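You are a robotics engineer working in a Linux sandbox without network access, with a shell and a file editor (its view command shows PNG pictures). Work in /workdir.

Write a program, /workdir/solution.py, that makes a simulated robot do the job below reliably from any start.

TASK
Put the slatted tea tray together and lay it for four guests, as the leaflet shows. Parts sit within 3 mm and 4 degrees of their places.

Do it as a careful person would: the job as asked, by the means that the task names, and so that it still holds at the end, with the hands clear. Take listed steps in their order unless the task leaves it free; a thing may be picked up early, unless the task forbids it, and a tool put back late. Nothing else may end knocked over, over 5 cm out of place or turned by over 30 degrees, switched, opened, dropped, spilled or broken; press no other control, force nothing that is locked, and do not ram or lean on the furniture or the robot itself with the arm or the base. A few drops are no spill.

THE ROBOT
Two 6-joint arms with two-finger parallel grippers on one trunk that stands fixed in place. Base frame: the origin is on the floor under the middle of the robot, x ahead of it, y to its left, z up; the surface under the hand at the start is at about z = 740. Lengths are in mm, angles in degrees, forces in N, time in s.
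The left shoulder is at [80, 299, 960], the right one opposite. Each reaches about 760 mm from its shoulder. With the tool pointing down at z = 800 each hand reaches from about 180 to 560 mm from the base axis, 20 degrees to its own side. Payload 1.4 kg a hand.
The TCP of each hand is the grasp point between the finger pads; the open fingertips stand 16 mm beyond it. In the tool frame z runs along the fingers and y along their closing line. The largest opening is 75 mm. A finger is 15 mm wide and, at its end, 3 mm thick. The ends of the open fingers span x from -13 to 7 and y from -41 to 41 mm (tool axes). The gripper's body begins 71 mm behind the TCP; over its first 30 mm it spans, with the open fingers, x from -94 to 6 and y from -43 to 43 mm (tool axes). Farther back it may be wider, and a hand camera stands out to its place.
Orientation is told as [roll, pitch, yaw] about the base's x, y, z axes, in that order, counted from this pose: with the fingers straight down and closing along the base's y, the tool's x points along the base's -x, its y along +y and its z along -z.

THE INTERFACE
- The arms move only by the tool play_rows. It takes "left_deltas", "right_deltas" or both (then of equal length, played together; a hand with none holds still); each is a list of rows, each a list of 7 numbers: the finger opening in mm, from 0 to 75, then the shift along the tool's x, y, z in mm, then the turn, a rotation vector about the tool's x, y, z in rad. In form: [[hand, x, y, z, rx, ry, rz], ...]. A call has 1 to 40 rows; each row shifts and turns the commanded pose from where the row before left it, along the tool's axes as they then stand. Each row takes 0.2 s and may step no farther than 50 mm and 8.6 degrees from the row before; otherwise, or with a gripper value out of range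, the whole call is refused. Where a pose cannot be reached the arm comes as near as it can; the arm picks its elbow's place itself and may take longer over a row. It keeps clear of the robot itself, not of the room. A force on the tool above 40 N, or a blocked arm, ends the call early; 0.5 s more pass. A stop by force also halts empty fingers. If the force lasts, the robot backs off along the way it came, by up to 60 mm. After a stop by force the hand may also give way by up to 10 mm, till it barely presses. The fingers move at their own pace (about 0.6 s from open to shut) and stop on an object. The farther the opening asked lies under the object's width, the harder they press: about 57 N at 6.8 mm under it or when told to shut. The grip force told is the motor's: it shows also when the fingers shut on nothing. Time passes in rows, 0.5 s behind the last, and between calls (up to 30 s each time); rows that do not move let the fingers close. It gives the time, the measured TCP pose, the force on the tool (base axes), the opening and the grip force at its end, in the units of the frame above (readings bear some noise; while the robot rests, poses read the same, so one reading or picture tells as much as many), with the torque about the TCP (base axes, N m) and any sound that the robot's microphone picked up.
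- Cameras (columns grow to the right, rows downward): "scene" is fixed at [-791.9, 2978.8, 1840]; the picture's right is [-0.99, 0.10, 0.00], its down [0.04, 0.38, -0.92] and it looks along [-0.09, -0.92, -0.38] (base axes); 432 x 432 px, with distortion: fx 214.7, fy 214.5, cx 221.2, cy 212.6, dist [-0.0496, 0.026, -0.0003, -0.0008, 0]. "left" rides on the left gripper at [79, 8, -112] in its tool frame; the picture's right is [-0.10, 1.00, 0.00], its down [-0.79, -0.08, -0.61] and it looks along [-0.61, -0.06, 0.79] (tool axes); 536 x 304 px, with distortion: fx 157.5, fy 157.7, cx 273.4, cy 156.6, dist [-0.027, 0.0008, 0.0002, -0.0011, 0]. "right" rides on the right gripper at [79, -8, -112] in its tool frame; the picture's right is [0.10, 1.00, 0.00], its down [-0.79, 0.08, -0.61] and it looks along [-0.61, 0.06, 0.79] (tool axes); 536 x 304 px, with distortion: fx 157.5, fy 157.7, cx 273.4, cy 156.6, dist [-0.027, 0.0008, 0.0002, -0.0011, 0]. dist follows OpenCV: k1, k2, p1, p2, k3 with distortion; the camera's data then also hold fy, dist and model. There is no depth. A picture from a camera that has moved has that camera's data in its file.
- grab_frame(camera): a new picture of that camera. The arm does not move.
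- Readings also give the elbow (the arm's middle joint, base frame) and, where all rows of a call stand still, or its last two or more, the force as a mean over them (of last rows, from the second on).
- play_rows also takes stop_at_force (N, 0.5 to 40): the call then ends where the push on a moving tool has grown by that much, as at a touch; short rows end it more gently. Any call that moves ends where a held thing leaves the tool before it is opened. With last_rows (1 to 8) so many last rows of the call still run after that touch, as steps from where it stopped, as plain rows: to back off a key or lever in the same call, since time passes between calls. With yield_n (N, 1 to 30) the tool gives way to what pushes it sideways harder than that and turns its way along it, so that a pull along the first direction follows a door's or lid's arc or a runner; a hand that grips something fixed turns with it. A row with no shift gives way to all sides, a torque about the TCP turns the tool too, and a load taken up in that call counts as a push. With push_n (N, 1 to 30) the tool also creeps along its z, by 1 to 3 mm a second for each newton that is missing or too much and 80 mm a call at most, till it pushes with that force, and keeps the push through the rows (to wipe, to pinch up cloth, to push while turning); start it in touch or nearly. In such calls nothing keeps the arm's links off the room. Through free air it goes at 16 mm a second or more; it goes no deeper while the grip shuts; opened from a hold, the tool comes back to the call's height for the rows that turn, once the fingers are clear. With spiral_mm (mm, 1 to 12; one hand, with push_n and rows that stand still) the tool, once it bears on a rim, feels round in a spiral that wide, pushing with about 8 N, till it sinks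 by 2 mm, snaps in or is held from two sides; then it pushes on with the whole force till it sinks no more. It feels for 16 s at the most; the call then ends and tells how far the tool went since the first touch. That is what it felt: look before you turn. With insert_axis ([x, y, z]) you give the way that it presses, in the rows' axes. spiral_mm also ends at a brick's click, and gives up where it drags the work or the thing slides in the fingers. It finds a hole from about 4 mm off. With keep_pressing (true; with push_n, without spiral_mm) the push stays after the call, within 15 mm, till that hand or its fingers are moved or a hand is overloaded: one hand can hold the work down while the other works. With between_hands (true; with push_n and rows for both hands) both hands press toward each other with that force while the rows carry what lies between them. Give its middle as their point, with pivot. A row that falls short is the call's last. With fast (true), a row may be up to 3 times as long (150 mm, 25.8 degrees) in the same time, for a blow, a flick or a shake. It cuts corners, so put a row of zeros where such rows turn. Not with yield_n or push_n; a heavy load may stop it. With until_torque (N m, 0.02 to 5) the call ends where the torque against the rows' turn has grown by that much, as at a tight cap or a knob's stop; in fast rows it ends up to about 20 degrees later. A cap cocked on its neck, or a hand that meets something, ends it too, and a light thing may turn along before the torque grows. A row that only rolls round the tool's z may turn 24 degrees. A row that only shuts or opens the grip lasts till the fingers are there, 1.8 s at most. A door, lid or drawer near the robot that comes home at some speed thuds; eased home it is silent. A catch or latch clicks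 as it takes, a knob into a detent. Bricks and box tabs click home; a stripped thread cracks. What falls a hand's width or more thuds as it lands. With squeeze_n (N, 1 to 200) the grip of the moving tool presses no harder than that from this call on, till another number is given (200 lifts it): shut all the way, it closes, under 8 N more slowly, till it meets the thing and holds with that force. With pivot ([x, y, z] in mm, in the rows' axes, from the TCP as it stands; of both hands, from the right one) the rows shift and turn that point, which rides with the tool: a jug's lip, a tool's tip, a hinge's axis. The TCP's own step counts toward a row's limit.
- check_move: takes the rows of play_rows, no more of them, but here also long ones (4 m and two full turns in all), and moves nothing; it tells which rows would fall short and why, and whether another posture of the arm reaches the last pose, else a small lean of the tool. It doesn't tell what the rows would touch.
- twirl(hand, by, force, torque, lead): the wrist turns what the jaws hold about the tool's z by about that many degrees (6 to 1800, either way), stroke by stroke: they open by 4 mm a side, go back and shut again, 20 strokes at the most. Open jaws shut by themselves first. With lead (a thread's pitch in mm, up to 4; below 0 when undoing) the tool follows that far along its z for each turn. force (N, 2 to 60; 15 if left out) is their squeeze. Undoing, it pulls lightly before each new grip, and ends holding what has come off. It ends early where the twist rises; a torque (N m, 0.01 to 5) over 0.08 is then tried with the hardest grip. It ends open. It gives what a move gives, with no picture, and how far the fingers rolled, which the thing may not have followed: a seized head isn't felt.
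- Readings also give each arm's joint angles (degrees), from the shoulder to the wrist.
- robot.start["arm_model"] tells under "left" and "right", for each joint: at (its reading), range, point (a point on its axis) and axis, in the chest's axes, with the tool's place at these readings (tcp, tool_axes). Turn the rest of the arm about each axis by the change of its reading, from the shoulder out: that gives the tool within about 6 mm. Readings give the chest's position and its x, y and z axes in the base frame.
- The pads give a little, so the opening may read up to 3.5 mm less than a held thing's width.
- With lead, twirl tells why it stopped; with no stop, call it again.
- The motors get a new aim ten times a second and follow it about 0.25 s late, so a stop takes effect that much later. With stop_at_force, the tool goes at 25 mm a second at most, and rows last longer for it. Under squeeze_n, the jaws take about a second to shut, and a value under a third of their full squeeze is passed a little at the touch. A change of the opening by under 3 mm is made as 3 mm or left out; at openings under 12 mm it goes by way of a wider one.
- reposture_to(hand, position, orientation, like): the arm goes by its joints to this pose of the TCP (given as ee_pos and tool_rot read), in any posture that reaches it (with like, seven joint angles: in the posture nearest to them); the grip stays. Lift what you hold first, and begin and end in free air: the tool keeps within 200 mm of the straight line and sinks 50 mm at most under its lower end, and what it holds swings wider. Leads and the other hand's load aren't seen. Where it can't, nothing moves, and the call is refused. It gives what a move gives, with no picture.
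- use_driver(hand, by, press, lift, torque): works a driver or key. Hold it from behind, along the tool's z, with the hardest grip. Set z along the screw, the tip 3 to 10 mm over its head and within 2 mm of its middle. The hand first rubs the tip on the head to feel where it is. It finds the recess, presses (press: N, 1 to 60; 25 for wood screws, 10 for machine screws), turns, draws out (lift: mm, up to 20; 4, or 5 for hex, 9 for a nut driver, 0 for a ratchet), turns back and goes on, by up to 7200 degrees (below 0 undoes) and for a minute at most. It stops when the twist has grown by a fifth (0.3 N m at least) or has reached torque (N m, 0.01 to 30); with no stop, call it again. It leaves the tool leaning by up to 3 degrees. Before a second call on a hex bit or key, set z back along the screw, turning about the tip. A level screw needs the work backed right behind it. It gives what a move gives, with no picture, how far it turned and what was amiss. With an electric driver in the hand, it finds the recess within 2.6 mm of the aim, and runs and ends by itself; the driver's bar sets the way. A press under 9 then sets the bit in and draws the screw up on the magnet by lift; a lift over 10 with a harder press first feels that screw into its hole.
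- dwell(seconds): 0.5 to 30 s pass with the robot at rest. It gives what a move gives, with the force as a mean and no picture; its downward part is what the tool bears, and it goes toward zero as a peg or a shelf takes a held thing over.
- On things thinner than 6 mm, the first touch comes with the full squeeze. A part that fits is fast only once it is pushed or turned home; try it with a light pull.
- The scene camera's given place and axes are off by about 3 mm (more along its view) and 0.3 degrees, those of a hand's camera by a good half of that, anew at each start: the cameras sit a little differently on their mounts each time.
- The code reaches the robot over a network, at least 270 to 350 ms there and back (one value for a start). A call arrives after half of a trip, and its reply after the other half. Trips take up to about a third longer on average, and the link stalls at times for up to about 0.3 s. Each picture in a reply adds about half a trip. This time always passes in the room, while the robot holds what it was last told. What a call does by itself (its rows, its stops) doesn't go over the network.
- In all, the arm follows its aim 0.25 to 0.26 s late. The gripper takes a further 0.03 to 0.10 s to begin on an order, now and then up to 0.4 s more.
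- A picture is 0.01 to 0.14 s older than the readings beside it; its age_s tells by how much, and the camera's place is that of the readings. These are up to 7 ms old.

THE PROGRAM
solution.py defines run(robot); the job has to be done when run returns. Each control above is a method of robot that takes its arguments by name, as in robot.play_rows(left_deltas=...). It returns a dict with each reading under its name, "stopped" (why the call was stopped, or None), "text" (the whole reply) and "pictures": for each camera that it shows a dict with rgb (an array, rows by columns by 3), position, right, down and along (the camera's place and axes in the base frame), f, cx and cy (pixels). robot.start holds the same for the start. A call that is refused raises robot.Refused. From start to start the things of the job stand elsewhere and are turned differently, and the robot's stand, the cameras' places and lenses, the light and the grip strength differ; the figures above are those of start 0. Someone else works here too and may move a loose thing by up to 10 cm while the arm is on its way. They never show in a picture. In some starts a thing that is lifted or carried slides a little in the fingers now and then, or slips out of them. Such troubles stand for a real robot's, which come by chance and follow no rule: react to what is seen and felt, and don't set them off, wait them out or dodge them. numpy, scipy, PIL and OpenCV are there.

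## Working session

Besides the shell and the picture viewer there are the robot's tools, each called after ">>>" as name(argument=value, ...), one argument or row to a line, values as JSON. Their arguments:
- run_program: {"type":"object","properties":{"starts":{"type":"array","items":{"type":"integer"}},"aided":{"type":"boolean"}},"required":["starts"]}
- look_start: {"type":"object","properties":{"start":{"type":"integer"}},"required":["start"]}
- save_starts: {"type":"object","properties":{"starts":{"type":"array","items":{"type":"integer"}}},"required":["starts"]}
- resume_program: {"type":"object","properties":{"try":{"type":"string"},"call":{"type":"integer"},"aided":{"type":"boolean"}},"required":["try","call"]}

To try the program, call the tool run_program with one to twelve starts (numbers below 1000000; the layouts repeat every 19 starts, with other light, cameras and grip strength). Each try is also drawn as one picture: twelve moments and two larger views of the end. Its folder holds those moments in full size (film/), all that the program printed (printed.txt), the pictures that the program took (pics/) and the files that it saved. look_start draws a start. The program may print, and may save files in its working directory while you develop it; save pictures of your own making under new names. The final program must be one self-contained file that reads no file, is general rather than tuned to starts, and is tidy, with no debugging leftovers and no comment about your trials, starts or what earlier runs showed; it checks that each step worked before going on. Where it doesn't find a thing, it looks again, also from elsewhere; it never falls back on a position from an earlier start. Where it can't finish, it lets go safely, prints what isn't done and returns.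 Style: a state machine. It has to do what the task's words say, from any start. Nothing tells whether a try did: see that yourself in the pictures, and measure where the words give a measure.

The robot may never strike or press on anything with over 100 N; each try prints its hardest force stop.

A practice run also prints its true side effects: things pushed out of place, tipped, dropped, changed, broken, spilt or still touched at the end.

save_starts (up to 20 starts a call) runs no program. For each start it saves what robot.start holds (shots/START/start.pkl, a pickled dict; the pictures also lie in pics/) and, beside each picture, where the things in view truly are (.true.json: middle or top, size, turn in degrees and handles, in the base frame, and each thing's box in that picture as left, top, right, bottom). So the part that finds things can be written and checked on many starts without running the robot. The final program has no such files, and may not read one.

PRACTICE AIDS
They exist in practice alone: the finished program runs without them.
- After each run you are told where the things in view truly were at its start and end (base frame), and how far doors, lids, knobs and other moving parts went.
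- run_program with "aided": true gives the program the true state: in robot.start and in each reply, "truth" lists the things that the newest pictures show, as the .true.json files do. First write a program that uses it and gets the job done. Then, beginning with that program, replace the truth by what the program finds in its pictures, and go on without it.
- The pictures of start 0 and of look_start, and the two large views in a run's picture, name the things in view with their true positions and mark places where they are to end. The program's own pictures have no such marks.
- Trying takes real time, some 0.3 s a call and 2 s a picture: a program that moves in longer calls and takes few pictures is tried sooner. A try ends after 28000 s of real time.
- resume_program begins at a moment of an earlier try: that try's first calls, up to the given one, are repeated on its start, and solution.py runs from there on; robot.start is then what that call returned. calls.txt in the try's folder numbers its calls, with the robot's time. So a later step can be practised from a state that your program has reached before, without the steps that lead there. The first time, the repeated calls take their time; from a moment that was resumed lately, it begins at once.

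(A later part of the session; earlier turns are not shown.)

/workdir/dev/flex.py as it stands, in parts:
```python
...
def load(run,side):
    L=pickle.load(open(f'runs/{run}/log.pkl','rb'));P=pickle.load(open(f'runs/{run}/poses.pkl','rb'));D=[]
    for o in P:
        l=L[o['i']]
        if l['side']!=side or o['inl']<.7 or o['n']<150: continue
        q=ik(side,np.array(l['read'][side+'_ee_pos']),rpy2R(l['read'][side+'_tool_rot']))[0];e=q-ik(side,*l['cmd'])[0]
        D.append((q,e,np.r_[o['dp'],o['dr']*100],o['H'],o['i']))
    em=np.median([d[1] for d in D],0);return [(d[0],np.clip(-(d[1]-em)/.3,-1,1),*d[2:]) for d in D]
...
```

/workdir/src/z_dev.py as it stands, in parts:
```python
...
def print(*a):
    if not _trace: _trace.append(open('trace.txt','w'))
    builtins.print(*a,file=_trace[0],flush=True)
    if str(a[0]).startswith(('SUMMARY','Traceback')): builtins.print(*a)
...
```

```bash
cd /workdir; cat src/d_arm.py; cat src/z_dev.py
```

```text
# -------------------------------------------------------------------------------------------------------------- arms

UPPER_ARM, FOREARM, WRIST, ELBOW_BEND = 264.0, 252.24, 74.2, 13.72
TOOL, DOWN = np.array([44.0, 0.0, 166.1]), np.diag([-1.0, 1.0, -1.0])
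LOWEST, HIGHEST = np.array([-148, -88, 2, -88, 2, -118.0]), np.array([173, 118, 175, 88, 178, 118.0])
WIDE_OPEN = 75.0
FRICTION = np.array([0.25, 0.75, 0.4, 0.35, 0.35, 0.4])

# Spread of an arm's errors: joint offsets, sag, slack in the gears, the tool's offset, and what wanders with the posture.
ARM_ERRORS = np.r_[[1.2] * 6, [0.4] * 3, [0.15] * 6, [5] * 3, [3] * 3, [1.5] * 3, [0.4] * 3]
OFFSET, WANDER = slice(15, 21), slice(21, 27)


class Trouble(Exception):
    """A step did not go as planned."""


def from_reading(position, angles):
    return pose(position, Rotation.from_euler("xyz", angles, degrees=True).as_matrix() @ DOWN)


def within_limits(q):
    return np.clip(q, LOWEST + 2, HIGHEST - 2)


class Hand:
    """One arm. Its pose is where the tool truly is, as far as the pictures have told."""

    def __init__(self, robot, side):
        self.robot, self.side, self.sign = robot, side, 1 if side == "left" else -1
        self.shoulder = np.array([60.0, 300.0 * self.sign, 960.0])
        self.gripper, self.wood = Gripper(self.sign), WOOD
        self.errors, self.slack, self.travelled = np.zeros(len(ARM_ERRORS)), np.zeros(6), 0.0
        self.bias, self.friction, self.held_up = np.zeros(6), FRICTION.copy(), False
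        self.read(robot.start)
        self.aim, self.command, self.opening = self.forward(self.q), self.q, WIDE_OPEN
        shot = robot.start["pictures"][side]
        axes = Rotation.from_matrix(np.c_[shot["right"], shot["down"], shot["along"]]).as_matrix()
        self.mount = inverse(self.forward(self.q)) @ pose(shot["position"], axes)
        self.mount_doubt = np.diag([2.0, 2.0, 2.0, 0.1, 0.1, 0.1]) ** 2

    # ---- kinematics

    def forward(self, q):
        q, s = np.moveaxis(np.asarray(q, float), -1, 0), self.sign
        a, b = np.radians(q[1]), np.radians(q[1] + q[2] - ELBOW_BEND)
        swing = turn(2, -s * q[0])
        pitch = swing @ turn(1, q[1] + q[2] + q[3] - 180)
        R = pitch @ turn(0, s * (q[4] - 90)) @ turn(2, s * q[5]) @ DOWN
        out, up = 20 + UPPER_ARM * np.sin(a) + FOREARM * np.sin(b), UPPER_ARM * np.cos(a) + FOREARM * np.cos(b)
        wrist = self.shoulder + swing[..., 0] * out[..., None] + UP * up[..., None] - WRIST * pitch[..., 2]
        return pose(wrist + R @ TOOL, R)

    def backward(self, T):
        """Joint angles for a pose, or for the nearest one if it is too far, and their margin to the arm's limits."""
        s, R = self.sign, T[..., :3, :3]
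        W = T[..., :3, 3] - R @ TOOL - self.shoulder
        swing = np.degrees(np.arctan2(W[..., 1], W[..., 0]))
        M = turn(2, -swing) @ R @ DOWN
        pitch, roll = np.arctan2(M[..., 0, 2], M[..., 2, 2]), -np.arcsin(np.clip(M[..., 1, 2], -1, 1))
        out, up = length(W[..., :2]) + WRIST * np.sin(pitch) - 20, W[..., 2] + WRIST * np.cos(pitch)
        span = np.hypot(out, up)
        bend = np.arccos(np.clip((span ** 2 - UPPER_ARM ** 2 - FOREARM ** 2) / (2 * UPPER_ARM * FOREARM), -1, 0.985))
        lift = np.arctan2(out, up) - np.arctan2(FOREARM * np.sin(bend), UPPER_ARM + FOREARM * np.cos(bend))
        lift, bend, pitch, roll, spin = np.degrees([lift, bend, pitch, roll, np.arctan2(M[..., 1, 0], M[..., 1, 1])])
        q = np.stack([-s * swing, lift, bend + ELBOW_BEND, pitch + 180 - lift - bend - ELBOW_BEND, 90 + s * roll, s * spin], -1)
        limits = np.minimum(q - LOWEST, HIGHEST - q).min(-1)
        return q, np.minimum(np.minimum(UPPER_ARM + FOREARM - span, limits), (length(W[..., :2]) - 90) / 3)

    def joint_errors(self, q):
        """How the true joint angles differ from the read ones, per unit of each error."""
        hand = -0.4 * np.sin(np.radians(q[..., 1] + q[..., 2] + q[..., 3] - 180))
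        elbow = hand + np.sin(np.radians(q[..., 1] + q[..., 2] - ELBOW_BEND))
        load = np.stack([elbow + 1.5 * np.sin(np.radians(q[..., 1])) - 1.5, elbow - 1, hand], -1)
        table = np.zeros(q.shape + (15,))
        table[..., :6], table[..., 9:] = np.eye(6), np.diag(self.slack)
        table[..., [1, 2, 3], [6, 7, 8]] = load
        return table

    def offset(self):
        return nudge(self.errors[OFFSET] + self.errors[WANDER])

    def pose_at(self, q):
        return self.forward(q + self.joint_errors(q) @ self.errors[:15]) @ self.offset()

    def joints_for(self, T):
        """The readings at which the tool truly has this pose, and the margin to the arm's limits."""
        true, margin = self.backward(T @ inverse(self.offset()))
        q = true - self.joint_errors(true) @ self.errors[:15]
        q = true - self.joint_errors(q) @ self.errors[:15]
        return q, np.minimum(margin, self.backward(self.forward(q))[1])

    @property
    def pose(self):
        return self.pose_at(self.q)

    @property
    def camera(self):
        return self.pose @ self.mount

    def sensitivity(self):
        """How the tool moves, in its own axes, per unit of each error."""
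        here = self.pose
        joints = np.array([difference(here, T) for T in self.pose_at(self.q + 0.01 * np.eye(6))]).T * 100
        return np.hstack([joints @ self.joint_errors(self.q), np.eye(6), np.eye(6)])

    # ---- motion

    def read(self, reply):
        self.q = self.backward(from_reading(reply[self.side + "_ee_pos"], reply[self.side + "_tool_rot"]))[0]
        self.width, self.force = reply[self.side + "_grip_width"], np.array(reply[self.side + "_force"])

    def passed(self, waypoints):
        """Follow the slack in the gears along the joint angles that the arm went through."""
        for step in np.diff(waypoints, axis=0):
            self.slack = np.clip(self.slack + step / 0.15, -1, 1)
            self.travelled += length(step)

    def anchor(self, q):
        """Make the commanded pose known again by sending the arm, joint by joint, to these readings."""
        q, before = within_limits(q), self.q
        T = self.forward(q)
        position, angles = T[:3, 3].round(1), Rotation.from_matrix(T[:3, :3] @ DOWN).as_euler("xyz", degrees=True).round(1)
        try:
            self.read(self.robot.reposture_to(hand=self.side, position=position.tolist(), orientation=angles.tolist(),
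                                              like=np.insert(q, 2, 0).tolist()))
            self.aim, self.command = from_reading(position, angles), q
        except self.robot.Refused:
            self.aim, self.command = self.forward(self.q), self.q
        self.passed([before, self.q])

    def rows(self, commands):
        """Rows that lead through joint commands, rounded as the robot rounds them."""
        for T in self.forward(commands):
            step = difference(self.aim, T)
            for left in range(int(max(length(step[:3]) / 45, length(step[3:]) / 8)) + 1, 0, -1):
                step = difference(self.aim, T) / left
                shift, twist = step[:3].round(1), np.radians(step[3:]).round(3)
                self.aim = self.aim @ nudge(np.r_[shift, np.degrees(twist)])
                yield [float(self.opening), *shift.tolist(), *twist.tolist()]

    def play(self, commands, **options):
        """Play joint commands; a stop loses the commanded pose."""
        rows = list(self.rows(commands))
        self.command = commands[-1]
        for first in range(0, len(rows), 40):
            try:
                reply = self.robot.play_rows(**{self.side + "_deltas": rows[first:first + 40]}, **options)
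                self.read(reply)
                stopped = reply["stopped"] or "out of reach" in reply["text"] and "a pose was out of reach"
            except self.robot.Refused as refusal:
                stopped = refusal
            if stopped:
                self.anchor(self.q)
                raise Trouble(f"the {self.side} arm was stopped: {stopped}")

    def follow(self, waypoints, speed=150.0, learn=True):
        """Go through joint readings, leading each joint by what it lags behind in its direction of travel. A nearly
        straight elbow has to move slowly, or the forearm swings past its aim."""
        way = np.vstack([self.q, within_limits(waypoints)])
        poses = self.forward(way)
        steps = np.array([difference(a, b) for a, b in zip(poses, poses[1:])])
        elbow = np.abs(np.diff(90 / (np.maximum(way[:, 2] - ELBOW_BEND, 5) + 3)))
        spans = np.maximum.reduce([length(steps[:, :3]) / speed, length(steps[:, 3:]) / min(speed / 4, 30), elbow])
        time = np.r_[0, np.cumsum(spans + 1e-6)]
        ticks = np.linspace(0, time[-1], int(time[-1] / 0.2) + 2)
        way = np.stack([np.interp(ticks, time, joint) for joint in way.T], -1)
        commands, direction, mark, lag = [], np.zeros(6), way[0], self.q - self.command
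        for q in way[1:]:
            moving = np.abs(q - mark) > 0.05
            direction, mark = np.where(moving, np.sign(q - mark), direction), np.where(moving, q, mark)
            lag = np.where(direction == 0, lag, self.bias - direction * self.friction)
            commands.append(q - lag)
        self.play(commands + commands[-1:])
        self.passed([*way[:-1], self.q])
        self.held_up = self.forward(self.q)[2, 3] - poses[-1, 2, 3] > 8
        if learn and not self.held_up:
            surprise = (self.q - way[-1]) * (direction != 0) / max(1, np.abs(self.q - way[-1]).max())
            self.bias += np.where(np.abs(way - way[0]).max(0) > 5, 0.5, 0.4) * surprise
            self.friction = (self.friction - 0.2 * surprise * direction).clip(0.4 * FRICTION, 1.8 * FRICTION)

    def shift(self, T, speed=50.0, learn=True):
        """Move the tool straight to a pose near by."""
        here = self.pose
        step = difference(here, T)
        self.follow([self.joints_for(here @ nudge(step * share))[0] for share in (0.25, 0.5, 0.75, 1)], speed, learn)

    def rise(self, height, speed=70.0):
        self.shift(raised(self.pose, height), speed)

    def back_off(self, height):
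        """Rise after a stop. A stretched arm reads forces that are not there, so it is drawn in by its joints."""
        if self.q[2] > 45:
            self.rise(height, 40)
        else:
            inward = unit((self.shoulder - self.pose[:3, 3]) * (1, 1, 0))
            self.anchor(self.joints_for(pose(height * (UP + 0.15 * inward)) @ self.pose)[0])

    def fingers(self, opening, **options):
        self.opening = opening
        self.play([self.command] * 3, **options)

    def picture(self, shot=None):
        """Take a picture; while the fingers are wide open, their outline tells where the camera sits."""
        picture = Picture(shot or self.robot.grab_frame(camera=self.side)["pictures"][self.side], self.wood)
        self.wood = picture.wood
        if self.width > WIDE_OPEN - 0.7 and self.mount_doubt[0, 0] > 0.015:
            guess = inverse(self.mount)
            sighting, = align(picture, [(self.gripper, guess)], self.mount_doubt + np.diag([1, 1, 1, 0, 0, 0]))
            if sighting.agreement > 0.6:
                doubt = np.linalg.inv(sighting.information) + np.diag([0.2, 0.2, 0.2, 0.1, 0.1, 0.1]) ** 2
                gain = self.mount_doubt @ np.linalg.inv(self.mount_doubt + doubt)
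                self.mount = inverse(guess @ nudge(gain @ difference(guess, sighting.fitted)))
                self.mount_doubt -= gain @ self.mount_doubt
        picture.mask(self.gripper, self.width, self.mount)
        return picture



# ---- dev hooks
import pickle, time as _time, traceback, builtins
_trace=[]
def print(*a):
    if not _trace: _trace.append(open('trace.txt','w'))
    builtins.print(*a,file=_trace[0],flush=True)
    if str(a[0]).startswith(('SUMMARY','Traceback')): builtins.print(*a)
np.set_printoptions(linewidth=220, suppress=True, precision=1)
_NAME={'clay teapot':TEAPOT,'clay teapot lid':LID,'tasting cup':CUP,'tea pitcher':PITCHER,'tea sieve':SIEVE,'slat':SLAT,'drip pan':PAN,'tea tray frame':FRAME}
class _Rec:
    def __init__(s,robot): s.r=robot;s.Refused=robot.Refused;s.start=robot.start;s.log=[];s.n=0;s.truth=robot.start.get('truth');s.t=0
    def __getattr__(s,name):
        def call(**k):
            try: o=getattr(s.r,name)(**k)
            except s.Refused as e: s.log.append((name,k,str(e)));print('   REFUSED',name,e);raise
            s.n+=1;s.t=o.get('time',s.t)
            if name=='grab_frame': s.truth=o.get('truth')
            s.log.append((name,k,{a:({c:{x:y for x,y in p.items() if x!='rgb'} for c,p in b.items()} if a=='pictures' else b) for a,b in o.items()}))
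            extra=[l for l in o['text'].split('\n') if not l.startswith(('time','left_','right_','chest')) and 'joints allow' not in l and 'stops so far' not in l] if name!='grab_frame' else []
            if extra: print('   TEXT',s.n,extra)
            return o
        return call
def _truth_of(rec,part,ref=None):
    ts=[t for t in rec.truth or [] if _NAME.get(t['name']) is part.shape]
    if not ts or part.local is None: return None
    t=min(ts,key=lambda t:length(np.array(t['centre'][:2])-part.pose[:2,3]))
    return t if length(np.array(t['centre'][:2])-part.pose[:2,3])<35 else None
def _rel(rec,job):
    p,st=job.part,job.stop
    if p is None or p.local is None: return ''
    s=''
    if st is not None and (st.base is None or st.base.local is not None) and length((off:=inverse(st.pose)@p.pose)[:2,3])<30:
        s=f" est {off[:3,3]} yaw {wrap(heading(off),p.shape.period or 1e-9):.1f} lean {lean(off):.1f}"
        t,b=_truth_of(rec,p),st.base and _truth_of(rec,st.base)
        if t and b:
            by=b['yaw']+(180 if st.base.shape is FRAME and abs(wrap(b['yaw']-heading(st.base.pose)))>90 else 0)
            o=inverse(flat(*b['centre'][:2],b['centre'][2]-st.base.shape.height/2,by)@st.place)@flat(*t['centre'][:2],t['centre'][2]-p.shape.height/2,t['yaw'])
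            s+=f" TRUE {o[:3,3]} yaw {wrap(heading(o),p.shape.period or 1e-9):.1f} tilt {t.get('tilt')}"
    if job.hand and job.grip is not None and p.parent is not job.hand:
        if job._state in('reach','grasp'): s+=f" grasp {difference(job.hand.pose,job.grasp_pose())}"
    if p.parent is job.hand: s+=f" inhand {difference(job.grips.held[job.grip],inverse(p.local))}"
    if job._state in('reach','grasp','recover','search','check') and (t:=_truth_of(rec,p)): s+=f" M{p.middle} L{lean(p.pose):.0f} T{t['centre']} {t['yaw']} {t['tilt']}"
    return s
def run(robot):
    rec=_Rec(robot);job=Job(rec);job._state='';job._tr=job._n=0;looks=[];look=job.world.look
    def logged(hand,shot=None,fallen=None):
        t0=_time.time();pic=look(hand,shot,fallen);W=job.world;p=job.part
        looks.append(dict(n=0 if shot else rec.n,side=hand.side,state=job._state,cam=hand.camera,mount=hand.mount,width=hand.width,truth=rec.truth,parts=[(q.shape.name,q.pose,q.in_view,q.lost) for q in W.known()]))
        sg=getattr(p,'sighting',None)
        print(f"   {looks[-1]['n']:4d} {hand.side[0]} see {sum(q.in_view for q in W.parts):2d}{'F' if W.frame.in_view else ' '}",'' if p is None else f"{'P%.2f'%sg.agreement if p.in_view else '--'}",[q.shape.name for q in W.known() if q.lost] or '',_rel(rec,job))
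        return pic
    job.world.look=logged
    for name in 'survey choose confirm search reach grasp carry put_aside set_aside set_down let_go check inspect finish recover give_up feel_in'.split():
        def wrapped(f=getattr(job,name),name=name):
            job._state=name;info='';job._n+=1;job._tr+=name=='recover'
            if name=='reach':
                G=job.grips.held[job.grip];info=f"{job.goal.name} {job.hand.side} fam {(GRIPS[job.part.shape]+[None]*5+PINCHES[job.part.shape]).index(job.grips)} at {job.part.pose[:3,3]} lean {lean(job.part.pose):.0f} tilt {180-lean(job.part.pose@G):.0f} to {job.stop and (job.stop.name,job.stop.pose[:2,3])}"
            if name in('carry','check'): info=f'width {job.hand.width}'
            if name not in('choose','let_go'): print(f'{rec.t:6.0f}s {name} {info}')
            return f()
        wrapped.__name__=name;setattr(job,name,wrapped)
    if 'DEV' in globals(): DEV(job,rec)
    try: job.run()
    except Exception: print(traceback.format_exc())
    finally:
        pickle.dump(dict(log=rec.log,looks=looks,start={k:v for k,v in robot.start.items() if k!='pictures'},bare=job.world.bare,white=job.world.white),open('log.pkl','wb'))
        print('SUMMARY',f'troubles {job._tr} states {job._n}',[(g.name,g.tries) for g in job.goals if g.tries!=1],'undone',[g.name for g in job.goals if not g.done])
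```

```bash
cd /workdir; awk '/^ *[0-9]+s/{t=$1+0} t>=1228 && t<=1400' runs/028_start113/trace.txt | cut -c1-260
```

```text
  1230s reach cup 2 left fam 0 at [528.4 313.7 739.6] lean 0 tilt 0 to ('cup 2', array([342.9, 394.9]))
    853 l see  8F P1.00   grasp [-4.7  2.9 63.6  0.7  0.2  0.1]
  1236s grasp 
    855 l see  8F P1.00   grasp [ 1.8  0.6 21.3  0.5  0.4 -0.2]
    857 l see  7F P0.98   grasp [-1.3  1.6 -2.  -0.4 -0.4 -0.1]
    860 l see  8F P0.96   grasp [-3.4  1.4 -6.3 -0.6 -0.8  0.1]
    863 l see  8F P0.96   grasp [-3.1  0.7 -6.8 -0.4 -0.7  0.1]
    866 l see  7F P0.98   grasp [ 0.4 -0.4  2.4  0.1 -0.   0. ]
  1258s carry width 46.9
    869 l see  8F P1.00   inhand [-2.4 -0.2 -3.3  0.  -0.1 -0.1]
   TEXT 870 ['stopped in row 32 (left hand): the force on the tool passed its limit at 40 N (the readings are from after the stop); the commanded pose is now the measured one']
   TEXT 871 ['stopped (left hand): the force on the tool passed its limit at 40 N (the readings are from after the stop); the commanded pose is now the measured one']
carry: the left arm was stopped: stopped in row 32 (left hand): the force on the tool passed its limit at 40 N (the readings are from after the stop); the commanded pose is now the measured one
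  1267s recover 
   TEXT 872 ['stopped (left hand): the force on the tool passed its limit at 40 N (the readings are from after the stop); the commanded pose is now the measured one']
  1269s carry width 46.9
    873 l see  3  P0.82   inhand [-2.5 -0.2 -3.2  0.8  0.2 -0.1]
    875 l see 11F P0.84   est [-7.1  9.2 11.7] yaw -0.0 lean 2.2 TRUE [-8.  9. 12.] yaw 0.0 tilt 3 inhand [-2.5 -0.2 -3.7  0.5 -0.  -0.1]
  1277s set_down 
    877 l see 12F P0.98   est [-6.6 12.4  0.1] yaw -0.0 lean 1.9 TRUE [-8. 12.  1.] yaw 0.0 tilt 2 inhand [-2.4 -0.2 -3.1  0.6  0.3 -0.1]
    880 l see 12F P0.95   est [-5.5 14.6  0.1] yaw 0.0 lean 2.7 TRUE [-6. 13.  1.] yaw -0.0 tilt 2 inhand [-2.2 -0.1 -3.   0.6  0.6 -0.1]
    883 l see 11F P0.97   est [-1.9 10.2  1.2] yaw 0.0 lean 1.6 TRUE [-2.  9.  2.] yaw -0.0 tilt 1 inhand [-2.1 -0.1 -3.   0.8  0.7 -0.1]
    886 l see 13F P1.00   est [-0.7  7.2  1.8] yaw -0.0 lean 1.2 TRUE [-1.  6.  2.] yaw -0.0 tilt 0 inhand [-2.1 -0.  -2.9  0.8  0.6 -0.1]
    889 l see 13F P1.00   est [-1.   2.4  1.7] yaw -0.0 lean 0.6 TRUE [-2.  2.  2.] yaw -0.0 tilt 1 inhand [-2.1 -0.  -2.8  0.8  0.7 -0. ]
    892 l see 13F P0.98   est [ 2.3 -2.2  3.6] yaw 0.0 lean 0.7 TRUE [ 2. -2.  4.] yaw -0.0 tilt 2 inhand [-2.1  0.  -2.8  0.8  0.7 -0. ]
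    894 l see 13F P0.98   est [ 1.2  1.3 -1.2] yaw -0.0 lean 0.1 TRUE [1. 1. 0.] yaw 0.0 tilt 0 inhand [-1.9  0.  -2.4  0.7  1.  -0. ]
    896 l see 13F P0.98   est [-1.2  5.2  3.2] yaw 0.0 lean 0.7 TRUE [-2.  5.  4.] yaw 0.0 tilt 1 inhand [-1.9  0.  -2.1  0.6  1.2 -0. ]
    898 l see 13F P0.98   est [1.4 4.3 3.3] yaw 0.0 lean 0.8 TRUE [1. 4. 4.] yaw 0.0 tilt 1 inhand [-2.   0.  -1.8  0.5  1.2 -0. ]
    901 l see 12F P0.98   est [-2.6  7.9  3. ] yaw -0.0 lean 1.0 TRUE [-3.  7.  4.] yaw 0.0 tilt 1 inhand [-2.   0.  -1.8  0.4  1.3 -0. ]
    904 l see 12F P0.98   est [-1.9  5.8  6.4] yaw -0.0 lean 0.9 TRUE [-3.  5.  7.] yaw -0.0 tilt 1 inhand [-2.1  0.1 -1.6  0.3  1.2 -0. ]
    907 l see 13F P0.95   est [-1.1  2.5  5.8] yaw -0.0 lean 0.6 TRUE [-2.  2.  6.] yaw 0.0 tilt 0 inhand [-2.1  0.  -1.5  0.3  1.3 -0. ]
    910 l see 12F P1.00   est [ 0.5 -0.2  7.5] yaw 0.0 lean 0.2 TRUE [ 0. -1.  8.] yaw 0.0 tilt 0 inhand [-2.2  0.  -1.4  0.2  1.2 -0. ]
    912 l see 13F P0.95   est [ 0.4  0.3 -0.1] yaw -0.0 lean 0.1 TRUE [0. 0. 0.] yaw 0.0 tilt 0 inhand [-2.2  0.  -1.4  0.2  1.3 -0. ]
  1324s check width 56.6
    916 l see 12F P1.00   est [ 0.3 -0.   0. ] yaw -0.0 lean 0.0 TRUE [0. 0. 0.] yaw 0.0 tilt 0 M[343.7 394.4 805.3] L0 T[373.0, 380.0, 804.0] -151.0 0
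    918 l see 13F P1.00   est [ 0.4 -0.   0. ] yaw -0.0 lean 0.0 TRUE [0. 0. 0.] yaw 0.0 tilt 0 M[343.7 394.3 805.3] L0 T[373.0, 380.0, 804.0] -151.0 0
  1328s reach cup 3 left fam 0 at [539.4 496.1 739.5] lean 1 tilt 10 to ('cup 3', array([346.5, 332.8]))
   TEXT 919 ['stopped in row 37 (left hand): the force on the tool passed its limit at 40 N (the readings are from after the stop); the commanded pose is now the measured one']
reach: the left arm was stopped: stopped in row 37 (left hand): the force on the tool passed its limit at 40 N (the readings are from after the stop); the commanded pose is now the measured one
  1339s recover 
   TEXT 921 ['stopped (left hand): the force on the tool passed its limit at 40 N (the readings are from after the stop); the commanded pose is now the measured one']
    922 l see  3  P1.00 ['teapot', 'lid']  M[555.8 499.9 755.7] L1 T[573.0, 472.0, 756.0] 21.0 0
  1340s reach cup 3 left fam 0 at [555.9 500.  739.7] lean 1 tilt 10 to ('cup 3', array([346.7, 332.9]))
    924 l see  9F P1.00   grasp [-16.7 -12.   33.1  -0.6  -0.6  -0.2] M[551.  498.7 755.7] L1 T[573.0, 472.0, 756.0] 21.0 0
  1348s grasp 
   TEXT 925 ['stopped in row 3 (left hand): the force on the tool passed its limit at 40 N (the readings are from after the stop); the commanded pose is now the measured one']
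grasp: the left arm was stopped: stopped in row 3 (left hand): the force on the tool passed its limit at 40 N (the readings are from after the stop); the commanded pose is now the measured one
  1352s recover 
    928 l see  8  P1.00  
  1353s reach lid left fam 0 at [431.1 426.6 837.2] lean 5 tilt 5 to ('lid', array([427.8, 427.2]))
    930 l see 12F P0.91   est [ 1.3  0.4 -0.7] yaw -0.0 lean 3.0 TRUE [-1. -1.  0.] yaw -0.0 tilt 0 grasp [ -5.5 -18.1  75.8   2.2   0.5  -1.1] M[429.6 426.4 851. ] L3 T[455.0, 409.0, 851.0] 120.0 0
  1362s grasp 
    932 l see 12F P0.93   est [ 1.   0.  -0.6] yaw -0.0 lean 2.1 TRUE [-1. -1.  0.] yaw -0.0 tilt 0 grasp [  0.4 -13.7  41.9   1.7   0.1  -0.2] M[429.2 426.6 851.2] L3 T[455.0, 409.0, 851.0] 120.0 0
    935 l see 12F P0.90   est [ 0.9 -0.1 -0.6] yaw 0.0 lean 1.7 TRUE [-1. -1.  0.] yaw -0.0 tilt 0 grasp [  0.1 -14.1  41.    1.8  -0.1  -0. ] M[429.2 426.6 851.3] L2 T[455.0, 409.0, 851.0] 120.0 0
grasp: the lid is not where it was
  1369s recover 
    938 l see 12F P0.96   est [ 0.8 -0.1 -0.6] yaw -0.0 lean 1.4 TRUE [-1. -1.  0.] yaw -0.0 tilt 0 M[429.1 426.6 851.3] L2 T[455.0, 409.0, 851.0] 120.0 0
  1373s reach cup 3 left fam 0 at [545.  496.2 739.6] lean 1 tilt 10 to ('cup 3', array([349.3, 333.5]))
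   TEXT 939 ['stopped in row 36 (left hand): the force on the tool passed its limit at 40 N (the readings are from after the stop); the commanded pose is now the measured one']
reach: the left arm was stopped: stopped in row 36 (left hand): the force on the tool passed its limit at 40 N (the readings are from after the stop); the commanded pose is now the measured one
  1384s recover 
    942 l see  3  -- ['cup'] 
  1385s reach lid left fam 0 at [436.5 427.4 845.5] lean 3 tilt 3 to ('lid', array([428.9, 427.3]))
    944 l see 14F P0.91   est [-1.7 -0.5  3.2] yaw -0.0 lean 0.5 TRUE [-1. -1.  0.] yaw -0.0 tilt 0 grasp [-0.7 -9.4 51.7 -0.2 -0.4  0.7] M[428.4 428.8 855.1] L0 T[455.0, 409.0, 851.0] 120.0 0
  1391s grasp 
    946 l see 13F P0.79   est [-0.7 -0.6  2.4] yaw 0.0 lean 2.3 TRUE [-1. -1.  0.] yaw -0.0 tilt 0 grasp [-1.4 -1.5  9.1 -0.7 -0.3 -0.2] M[428.6 428.2 854.3] L2 T[455.0, 409.0, 851.0] 120.0 0
    949 l see 14F P0.84   est [-0.3 -0.6  1.5] yaw 0.0 lean 2.4 TRUE [-1. -1.  0.] yaw -0.0 tilt 0 grasp [-0.5 -1.4 15.5  0.2 -0.1  0.2] M[428.6 427.8 853.4] L2 T[455.0, 409.0, 851.0] 120.0 0
    952 l see 14F P0.95   est [-0.1 -0.6  1.1] yaw 0.0 lean 2.5 TRUE [-1. -1.  0.] yaw -0.0 tilt 0 grasp [ 0.5 -6.6 22.4  1.3  0.1  0.2] M[428.7 427.7 853. ] L2 T[455.0, 409.0, 851.0] 120.0 0
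    955 l see 14F P0.85   est [-0.  -0.5  0.7] yaw -0.0 lean 2.4 TRUE [-1. -1.  0.] yaw -0.0 tilt 0 grasp [-1.  -2.  20.4  0.1 -0.3 -0.1] M[428.8 427.5 852.6] L2 T[455.0, 409.0, 851.0] 120.0 0
    957 l see 13F P0.81   est [ 0.1 -0.5  0.6] yaw 0.0 lean 2.5 TRUE [-1. -1.  0.] yaw -0.0 tilt 0 grasp [-0.8 -2.7 -1.2 -0.2 -0.3  0.2] M[428.9 427.5 852.5] L3 T[455.0, 409.0, 851.0] 120.0 0
    960 l see 13F P0.79   est [ 0.2 -0.5  0.4] yaw 0.0 lean 2.5 TRUE [-1. -1.  0.] yaw -0.0 tilt 0 grasp [-0.2  0.4 -4.9 -0.3  0.1 -0.1] M[428.9 427.4 852.3] L3 T[455.0, 409.0, 851.0] 120.0 0
    963 l see 13F P0.81   est [ 0.3 -0.5  0.2] yaw -0.0 lean 2.7 TRUE [-1. -1.  0.] yaw -0.0 tilt 0 grasp [-0.   0.2  0.3 -0.3  0.1  0.7] M[428.9 427.3 852.1] L3 T[455.0, 409.0, 851.0] 120.0 0
```

```bash
cd /workdir; cat > /tmp/lg.py <<'E'
import pickle,sys,numpy as np
np.set_printoptions(linewidth=220,suppress=True,precision=1)
run=sys.argv[1];a,b=int(sys.argv[2]),int(sys.argv[3])
L=pickle.load(open(f'/workdir/runs/{run}/log.pkl','rb'))['log']
n=0
for name,k,o in L:
    if isinstance(o,str):
        if a<=n<=b: print('  refused',name,o[:100])
        continue
    n+=1
    if a<=n<=b and name!='grab_frame':
        s='left' if ('left_deltas' in k or k.get('hand')=='left') else 'right'
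        rows=k.get(s+'_deltas')
        print(n,name[:6],s[0],len(rows) if rows else k.get('position'),'t',o['time'],'pos',o[s+'_ee_pos'],'rot',o[s+'_tool_rot'],'F',o[s+'_force'],'q',o[s+'_joint angles'],'STOP' if o['stopped'] else '')
E
python3 /tmp/lg.py 028_start113 851 946
```

```text
852 play_r l 18 t 1235.9 pos [553.7, 287.1, 840.6] rot [2.9, -5.7, -33.2] F [-10.9, 1.0, -1.2] q [3.9, 61.7, 0.0, 42.4, 69.5, 89.8, -29.1] 
854 play_r l 7 t 1238.8 pos [562.2, 288.1, 797.7] rot [2.6, -6.0, -33.3] F [-8.3, -0.5, 0.3] q [3.6, 66.4, 0.0, 43.0, 64.2, 89.3, -29.6] 
856 play_r l 4 t 1241.1 pos [559.4, 289.7, 773.6] rot [1.7, -5.2, -33.1] F [2.1, -1.0, 1.6] q [3.3, 68.5, 0.0, 44.3, 61.8, 88.9, -29.7] 
858 play_r l 3 t 1243.3 pos [562.0, 290.8, 784.7] rot [2.2, -5.7, -33.1] F [6.8, -0.8, -2.5] q [3.2, 67.9, 0.0, 43.0, 63.1, 89.1, -29.7] 
859 play_r l 3 t 1244.8 pos [557.7, 290.7, 769.6] rot [1.7, -4.8, -32.9] F [3.0, -0.1, 0.8] q [3.3, 68.7, 0.0, 44.9, 61.4, 89.1, -29.5] 
861 play_r l 3 t 1246.8 pos [563.6, 289.6, 790.5] rot [2.5, -5.9, -33.1] F [-4.2, -0.1, -1.6] q [3.4, 67.6, 0.0, 42.4, 63.7, 89.3, -29.5] 
862 play_r l 4 t 1248.4 pos [558.1, 288.9, 769.8] rot [1.9, -4.9, -33.2] F [7.4, 0.1, -0.6] q [3.5, 68.6, 0.0, 45.0, 61.2, 89.3, -29.5] 
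864 play_r l 3 t 1250.5 pos [561.9, 288.1, 787.5] rot [2.5, -5.6, -33.3] F [-4.3, 0.8, -2.0] q [3.6, 67.4, 0.0, 43.4, 63.1, 89.4, -29.5] 
865 play_r l 3 t 1251.9 pos [562.1, 287.3, 779.0] rot [2.3, -5.7, -33.3] F [3.1, 0.4, 0.2] q [3.6, 68.1, 0.0, 44.0, 61.9, 89.2, -29.5] 
867 play_r l 3 t 1255.8 pos [563.1, 286.2, 779.9] rot [2.3, -6.0, -33.3] F [-4.6, 0.4, 0.4] q [3.7, 68.0, 0.0, 43.8, 61.8, 89.0, -29.4] 
868 play_r l 6 t 1257.8 pos [563.3, 286.6, 815.9] rot [2.3, -6.3, -33.3] F [-2.4, 0.3, -3.4] q [3.6, 66.2, 0.0, 39.3, 68.0, 88.9, -29.5] 
870 play_r l 40 t 1266.0 pos [597.5, 311.3, 885.1] rot [3.8, -17.8, -15.0] F [5.7, -0.1, 0.1] q [-0.3, 62.9, 0.0, 30.2, 68.7, 89.1, -14.5] STOP
871 repost l [597.5, 311.3, 885.1] t 1267.1 pos [593.2, 311.5, 873.5] rot [3.3, -16.2, -14.8] F [11.8, -0.3, 1.2] q [-0.4, 63.7, 0.0, 31.1, 68.7, 89.0, -14.6] STOP
872 repost l [589.6, 311.4, 893.3] t 1268.7 pos [594.4, 311.9, 867.8] rot [3.2, -15.9, -14.8] F [7.8, -0.7, -1.4] q [-0.4, 65.0, 0.0, 30.0, 68.9, 89.0, -14.6] STOP
874 play_r l 33 t 1276.8 pos [380.5, 401.0, 843.9] rot [-8.3, -1.3, 99.6] F [-0.1, -0.8, 2.5] q [-25.3, 16.3, 0.0, 118.6, 36.7, 89.0, 74.3] 
876 play_r l 3 t 1278.9 pos [384.1, 398.2, 831.3] rot [-8.0, -1.2, 100.3] F [-0.8, 1.0, 4.1] q [-24.5, 18.4, 0.0, 119.2, 34.3, 89.2, 75.8] 
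878 play_r l 4 t 1281.4 pos [382.4, 394.8, 835.3] rot [-7.5, -1.1, 99.6] F [2.8, 1.3, -2.2] q [-24.1, 17.9, 0.0, 118.8, 35.8, 89.2, 75.5] 
879 play_r l 4 t 1283.1 pos [385.8, 397.2, 832.0] rot [-8.7, -1.5, 99.5] F [3.0, 1.3, 3.0] q [-24.2, 18.0, 0.0, 119.6, 33.5, 89.2, 75.2] 
881 play_r l 4 t 1285.3 pos [380.0, 393.4, 835.2] rot [-7.2, -0.5, 99.4] F [0.0, 0.0, -2.4] q [-24.3, 17.7, 0.0, 119.1, 36.1, 88.6, 75.2] 
882 play_r l 3 t 1286.9 pos [381.9, 394.4, 832.6] rot [-7.9, -0.8, 99.4] F [0.6, 0.0, 1.7] q [-24.3, 17.8, 0.0, 119.7, 34.6, 88.7, 75.2] 
884 play_r l 4 t 1289.1 pos [379.1, 393.8, 836.2] rot [-7.2, -0.5, 99.5] F [-0.3, -0.9, -2.7] q [-24.4, 17.4, 0.0, 119.2, 36.3, 88.7, 75.2] 
885 play_r l 3 t 1290.6 pos [378.7, 394.1, 832.9] rot [-7.5, -0.7, 99.6] F [-1.4, -1.5, 1.3] q [-24.5, 17.5, 0.0, 120.0, 35.0, 88.7, 75.1] 
887 play_r l 3 t 1292.7 pos [376.0, 394.1, 836.4] rot [-6.8, -0.5, 99.6] F [0.3, -0.4, -2.8] q [-24.7, 17.1, 0.0, 119.5, 36.7, 88.7, 75.0] 
888 play_r l 2 t 1294.0 pos [375.7, 395.3, 833.8] rot [-7.2, -0.6, 99.7] F [2.0, 1.8, 0.9] q [-24.9, 17.2, 0.0, 120.1, 35.6, 88.7, 74.9] 
890 play_r l 3 t 1296.0 pos [377.7, 394.3, 839.8] rot [-6.9, -0.5, 99.6] F [0.1, 0.7, -2.5] q [-24.6, 17.0, 0.0, 118.8, 37.4, 88.6, 75.0] 
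891 play_r l 2 t 1297.3 pos [371.0, 389.8, 834.2] rot [-5.8, -0.3, 99.2] F [1.6, 2.2, 0.2] q [-24.3, 17.1, 0.0, 120.1, 37.2, 88.7, 75.0] 
893 play_r l 4 t 1299.5 pos [374.1, 392.0, 827.7] rot [-6.2, -0.1, 99.2] F [-4.1, -1.5, 7.6] q [-24.6, 18.4, 0.0, 120.2, 35.4, 88.4, 74.7] 
895 play_r l 4 t 1301.9 pos [377.6, 393.7, 833.9] rot [-6.8, -0.3, 99.4] F [0.4, 0.1, -3.4] q [-24.5, 17.8, 0.0, 119.2, 36.3, 88.6, 74.9] 
897 play_r l 2 t 1303.7 pos [376.2, 392.3, 833.7] rot [-6.9, 0.3, 99.4] F [1.4, -1.5, -0.6] q [-24.8, 17.6, 0.0, 119.8, 36.1, 87.9, 74.8] 
899 play_r l 3 t 1305.8 pos [376.3, 393.9, 843.1] rot [-6.8, 0.1, 99.6] F [0.1, -0.8, -2.8] q [-24.9, 16.6, 0.0, 118.6, 38.3, 88.1, 74.8] 
900 play_r l 3 t 1307.2 pos [379.5, 396.4, 832.6] rot [-7.0, 0.0, 99.5] F [-0.1, -0.9, 1.2] q [-25.1, 18.5, 0.0, 118.8, 36.0, 88.1, 74.6] 
902 play_r l 3 t 1309.2 pos [376.4, 395.1, 844.0] rot [-6.7, 0.1, 99.6] F [0.0, -0.4, -2.2] q [-25.0, 16.6, 0.0, 118.3, 38.7, 88.1, 74.7] 
903 play_r l 3 t 1310.7 pos [378.0, 394.4, 835.6] rot [-6.8, 0.1, 99.8] F [-0.3, 0.0, 1.5] q [-24.8, 17.7, 0.0, 119.0, 36.7, 88.2, 75.1] 
905 play_r l 3 t 1312.8 pos [374.4, 392.2, 842.3] rot [-6.3, -0.1, 99.5] F [-0.5, 0.6, -3.0] q [-24.6, 16.5, 0.0, 118.8, 38.6, 88.5, 75.0] 
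906 play_r l 3 t 1314.2 pos [374.6, 394.0, 834.8] rot [-6.4, -0.2, 99.7] F [1.0, 0.9, 0.9] q [-24.8, 17.5, 0.0, 119.4, 36.9, 88.5, 74.9] 
908 play_r l 3 t 1316.3 pos [373.0, 393.0, 842.9] rot [-5.9, 0.2, 99.2] F [0.5, -0.7, -2.4] q [-24.9, 16.8, 0.0, 118.4, 39.3, 88.2, 74.4] 
909 play_r l 3 t 1317.7 pos [371.9, 393.8, 836.0] rot [-5.9, 0.1, 99.4] F [0.9, -0.2, 1.9] q [-25.1, 17.3, 0.0, 119.4, 37.7, 88.3, 74.5] 
911 play_r l 5 t 1320.2 pos [372.5, 393.8, 828.1] rot [-5.7, 0.2, 99.5] F [0.5, 0.8, 5.3] q [-25.0, 18.6, 0.0, 119.8, 36.2, 88.3, 74.5] 
913 play_r l 3 t 1322.5 pos [372.5, 393.7, 823.8] rot [-5.5, 0.2, 99.6] F [0.0, 0.6, 1.6] q [-25.0, 19.2, 0.0, 120.0, 35.6, 88.4, 74.7] 
914 play_r l 6 t 1324.5 pos [373.0, 393.9, 851.9] rot [-6.0, 0.1, 99.7] F [-0.1, -1.1, -1.9] q [-25.0, 15.6, 0.0, 117.4, 41.2, 88.4, 74.8] 
915 play_r l 2 t 1325.8 pos [371.5, 393.0, 862.5] rot [-6.0, -0.1, 99.9] F [0.0, 0.7, -1.9] q [-24.9, 14.0, 0.0, 116.7, 43.4, 88.5, 75.0] 
917 play_r l 4 t 1328.0 pos [367.8, 391.4, 897.1] rot [-6.0, -0.1, 99.9] F [-0.1, -0.7, -3.1] q [-25.0, 10.2, 0.0, 113.0, 51.1, 88.5, 75.0] 
919 play_r l 40 t 1337.5 pos [563.5, 495.7, 875.1] rot [13.8, -10.0, -17.9] F [2.5, 0.5, -0.4] q [-16.9, 64.9, 0.0, 29.4, 69.6, 95.7, -34.4] STOP
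920 repost l [563.5, 495.7, 875.1] t 1339.1 pos [560.3, 495.2, 867.7] rot [13.1, -9.1, -17.8] F [-9.7, -1.5, -3.6] q [-16.9, 65.4, 0.0, 30.2, 69.5, 95.7, -34.4] 
921 repost l [540.8, 488.3, 933.1] t 1340.4 pos [561.6, 496.2, 875.8] rot [13.8, -10.1, -17.8] F [-16.3, -4.0, -5.5] q [-17.0, 63.7, 0.0, 31.8, 68.4, 95.6, -34.4] STOP
923 play_r l 14 t 1348.1 pos [601.0, 490.3, 820.1] rot [6.3, 11.4, -91.4] F [-3.0, -0.3, -0.1] q [-12.5, 71.0, 0.0, 32.6, 67.4, 99.4, -105.3] 
925 play_r l 10 t 1350.5 pos [577.3, 486.1, 764.3] rot [-1.5, 11.2, -92.4] F [-2.9, -0.2, -3.3] q [-12.0, 77.2, 0.0, 32.4, 69.0, 101.2, -104.4] STOP
926 repost l [577.3, 486.1, 764.3] t 1351.7 pos [582.2, 485.1, 772.0] rot [-0.2, 11.2, -92.4] F [-3.4, -0.6, 0.7] q [-11.9, 76.2, 0.0, 32.6, 68.5, 100.9, -104.5] 
927 repost l [571.3, 481.2, 841.7] t 1352.9 pos [587.8, 484.9, 836.7] rot [3.3, 12.0, -91.7] F [11.0, 2.9, -0.6] q [-11.8, 69.2, 0.0, 32.3, 72.3, 100.9, -104.5] 
929 play_r l 35 t 1361.5 pos [442.7, 407.7, 950.1] rot [-3.8, -0.5, 104.3] F [4.1, 0.7, 1.2] q [-22.0, 25.3, 0.0, 80.5, 70.4, 89.9, 82.2] 
931 play_r l 9 t 1364.9 pos [443.5, 415.2, 915.3] rot [-4.2, -0.2, 105.3] F [-0.8, -0.8, 1.4] q [-23.1, 26.4, 0.0, 86.9, 62.5, 89.7, 82.2] 
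933 play_r l 4 t 1367.1 pos [439.5, 412.4, 916.1] rot [-3.1, 0.0, 105.5] F [-1.6, -0.9, -0.7] q [-23.0, 26.3, 0.0, 86.7, 63.8, 89.6, 82.5] 
934 play_r l 7 t 1369.3 pos [443.7, 413.6, 914.3] rot [-4.2, -0.1, 105.5] F [-0.5, -0.2, 1.5] q [-22.9, 26.3, 0.0, 87.2, 62.4, 89.6, 82.6] 
936 play_r l 3 t 1371.3 pos [443.6, 413.6, 914.1] rot [-4.1, -0.1, 105.5] F [0.2, 0.9, 2.0] q [-22.9, 26.3, 0.0, 87.2, 62.4, 89.6, 82.6] 
937 play_r l 5 t 1373.2 pos [428.3, 407.3, 960.1] rot [-2.1, 0.2, 105.6] F [-0.1, 1.2, -2.3] q [-22.9, 23.6, 0.0, 80.5, 73.8, 89.6, 82.6] 
939 play_r l 40 t 1382.4 pos [566.1, 491.2, 911.6] rot [13.2, -16.2, -8.4] F [0.0, 0.1, -0.4] q [-17.2, 60.7, 0.0, 29.3, 69.7, 95.1, -24.6] STOP
940 repost l [566.1, 491.2, 911.6] t 1384.0 pos [564.6, 490.6, 901.7] rot [12.7, -15.0, -8.3] F [7.3, 2.5, 0.4] q [-17.2, 62.0, 0.0, 29.0, 70.1, 95.1, -24.6] 
941 repost l [549.7, 485.5, 945.0] t 1385.0 pos [565.2, 490.4, 921.8] rot [13.6, -17.0, -8.5] F [-29.7, -8.9, -15.2] q [-17.1, 58.8, 0.0, 30.9, 69.2, 95.1, -24.6] 
943 play_r l 20 t 1391.3 pos [466.4, 416.6, 929.8] rot [5.4, -0.6, -74.7] F [5.8, 1.7, 1.2] q [-10.1, 29.6, 0.0, 78.8, 66.2, 89.9, -84.8] 
945 play_r l 6 t 1394.1 pos [458.4, 414.7, 885.3] rot [4.9, -0.6, -75.9] F [3.7, 1.1, 1.9] q [-10.1, 29.7, 0.0, 88.8, 56.6, 89.7, -86.0] 
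```

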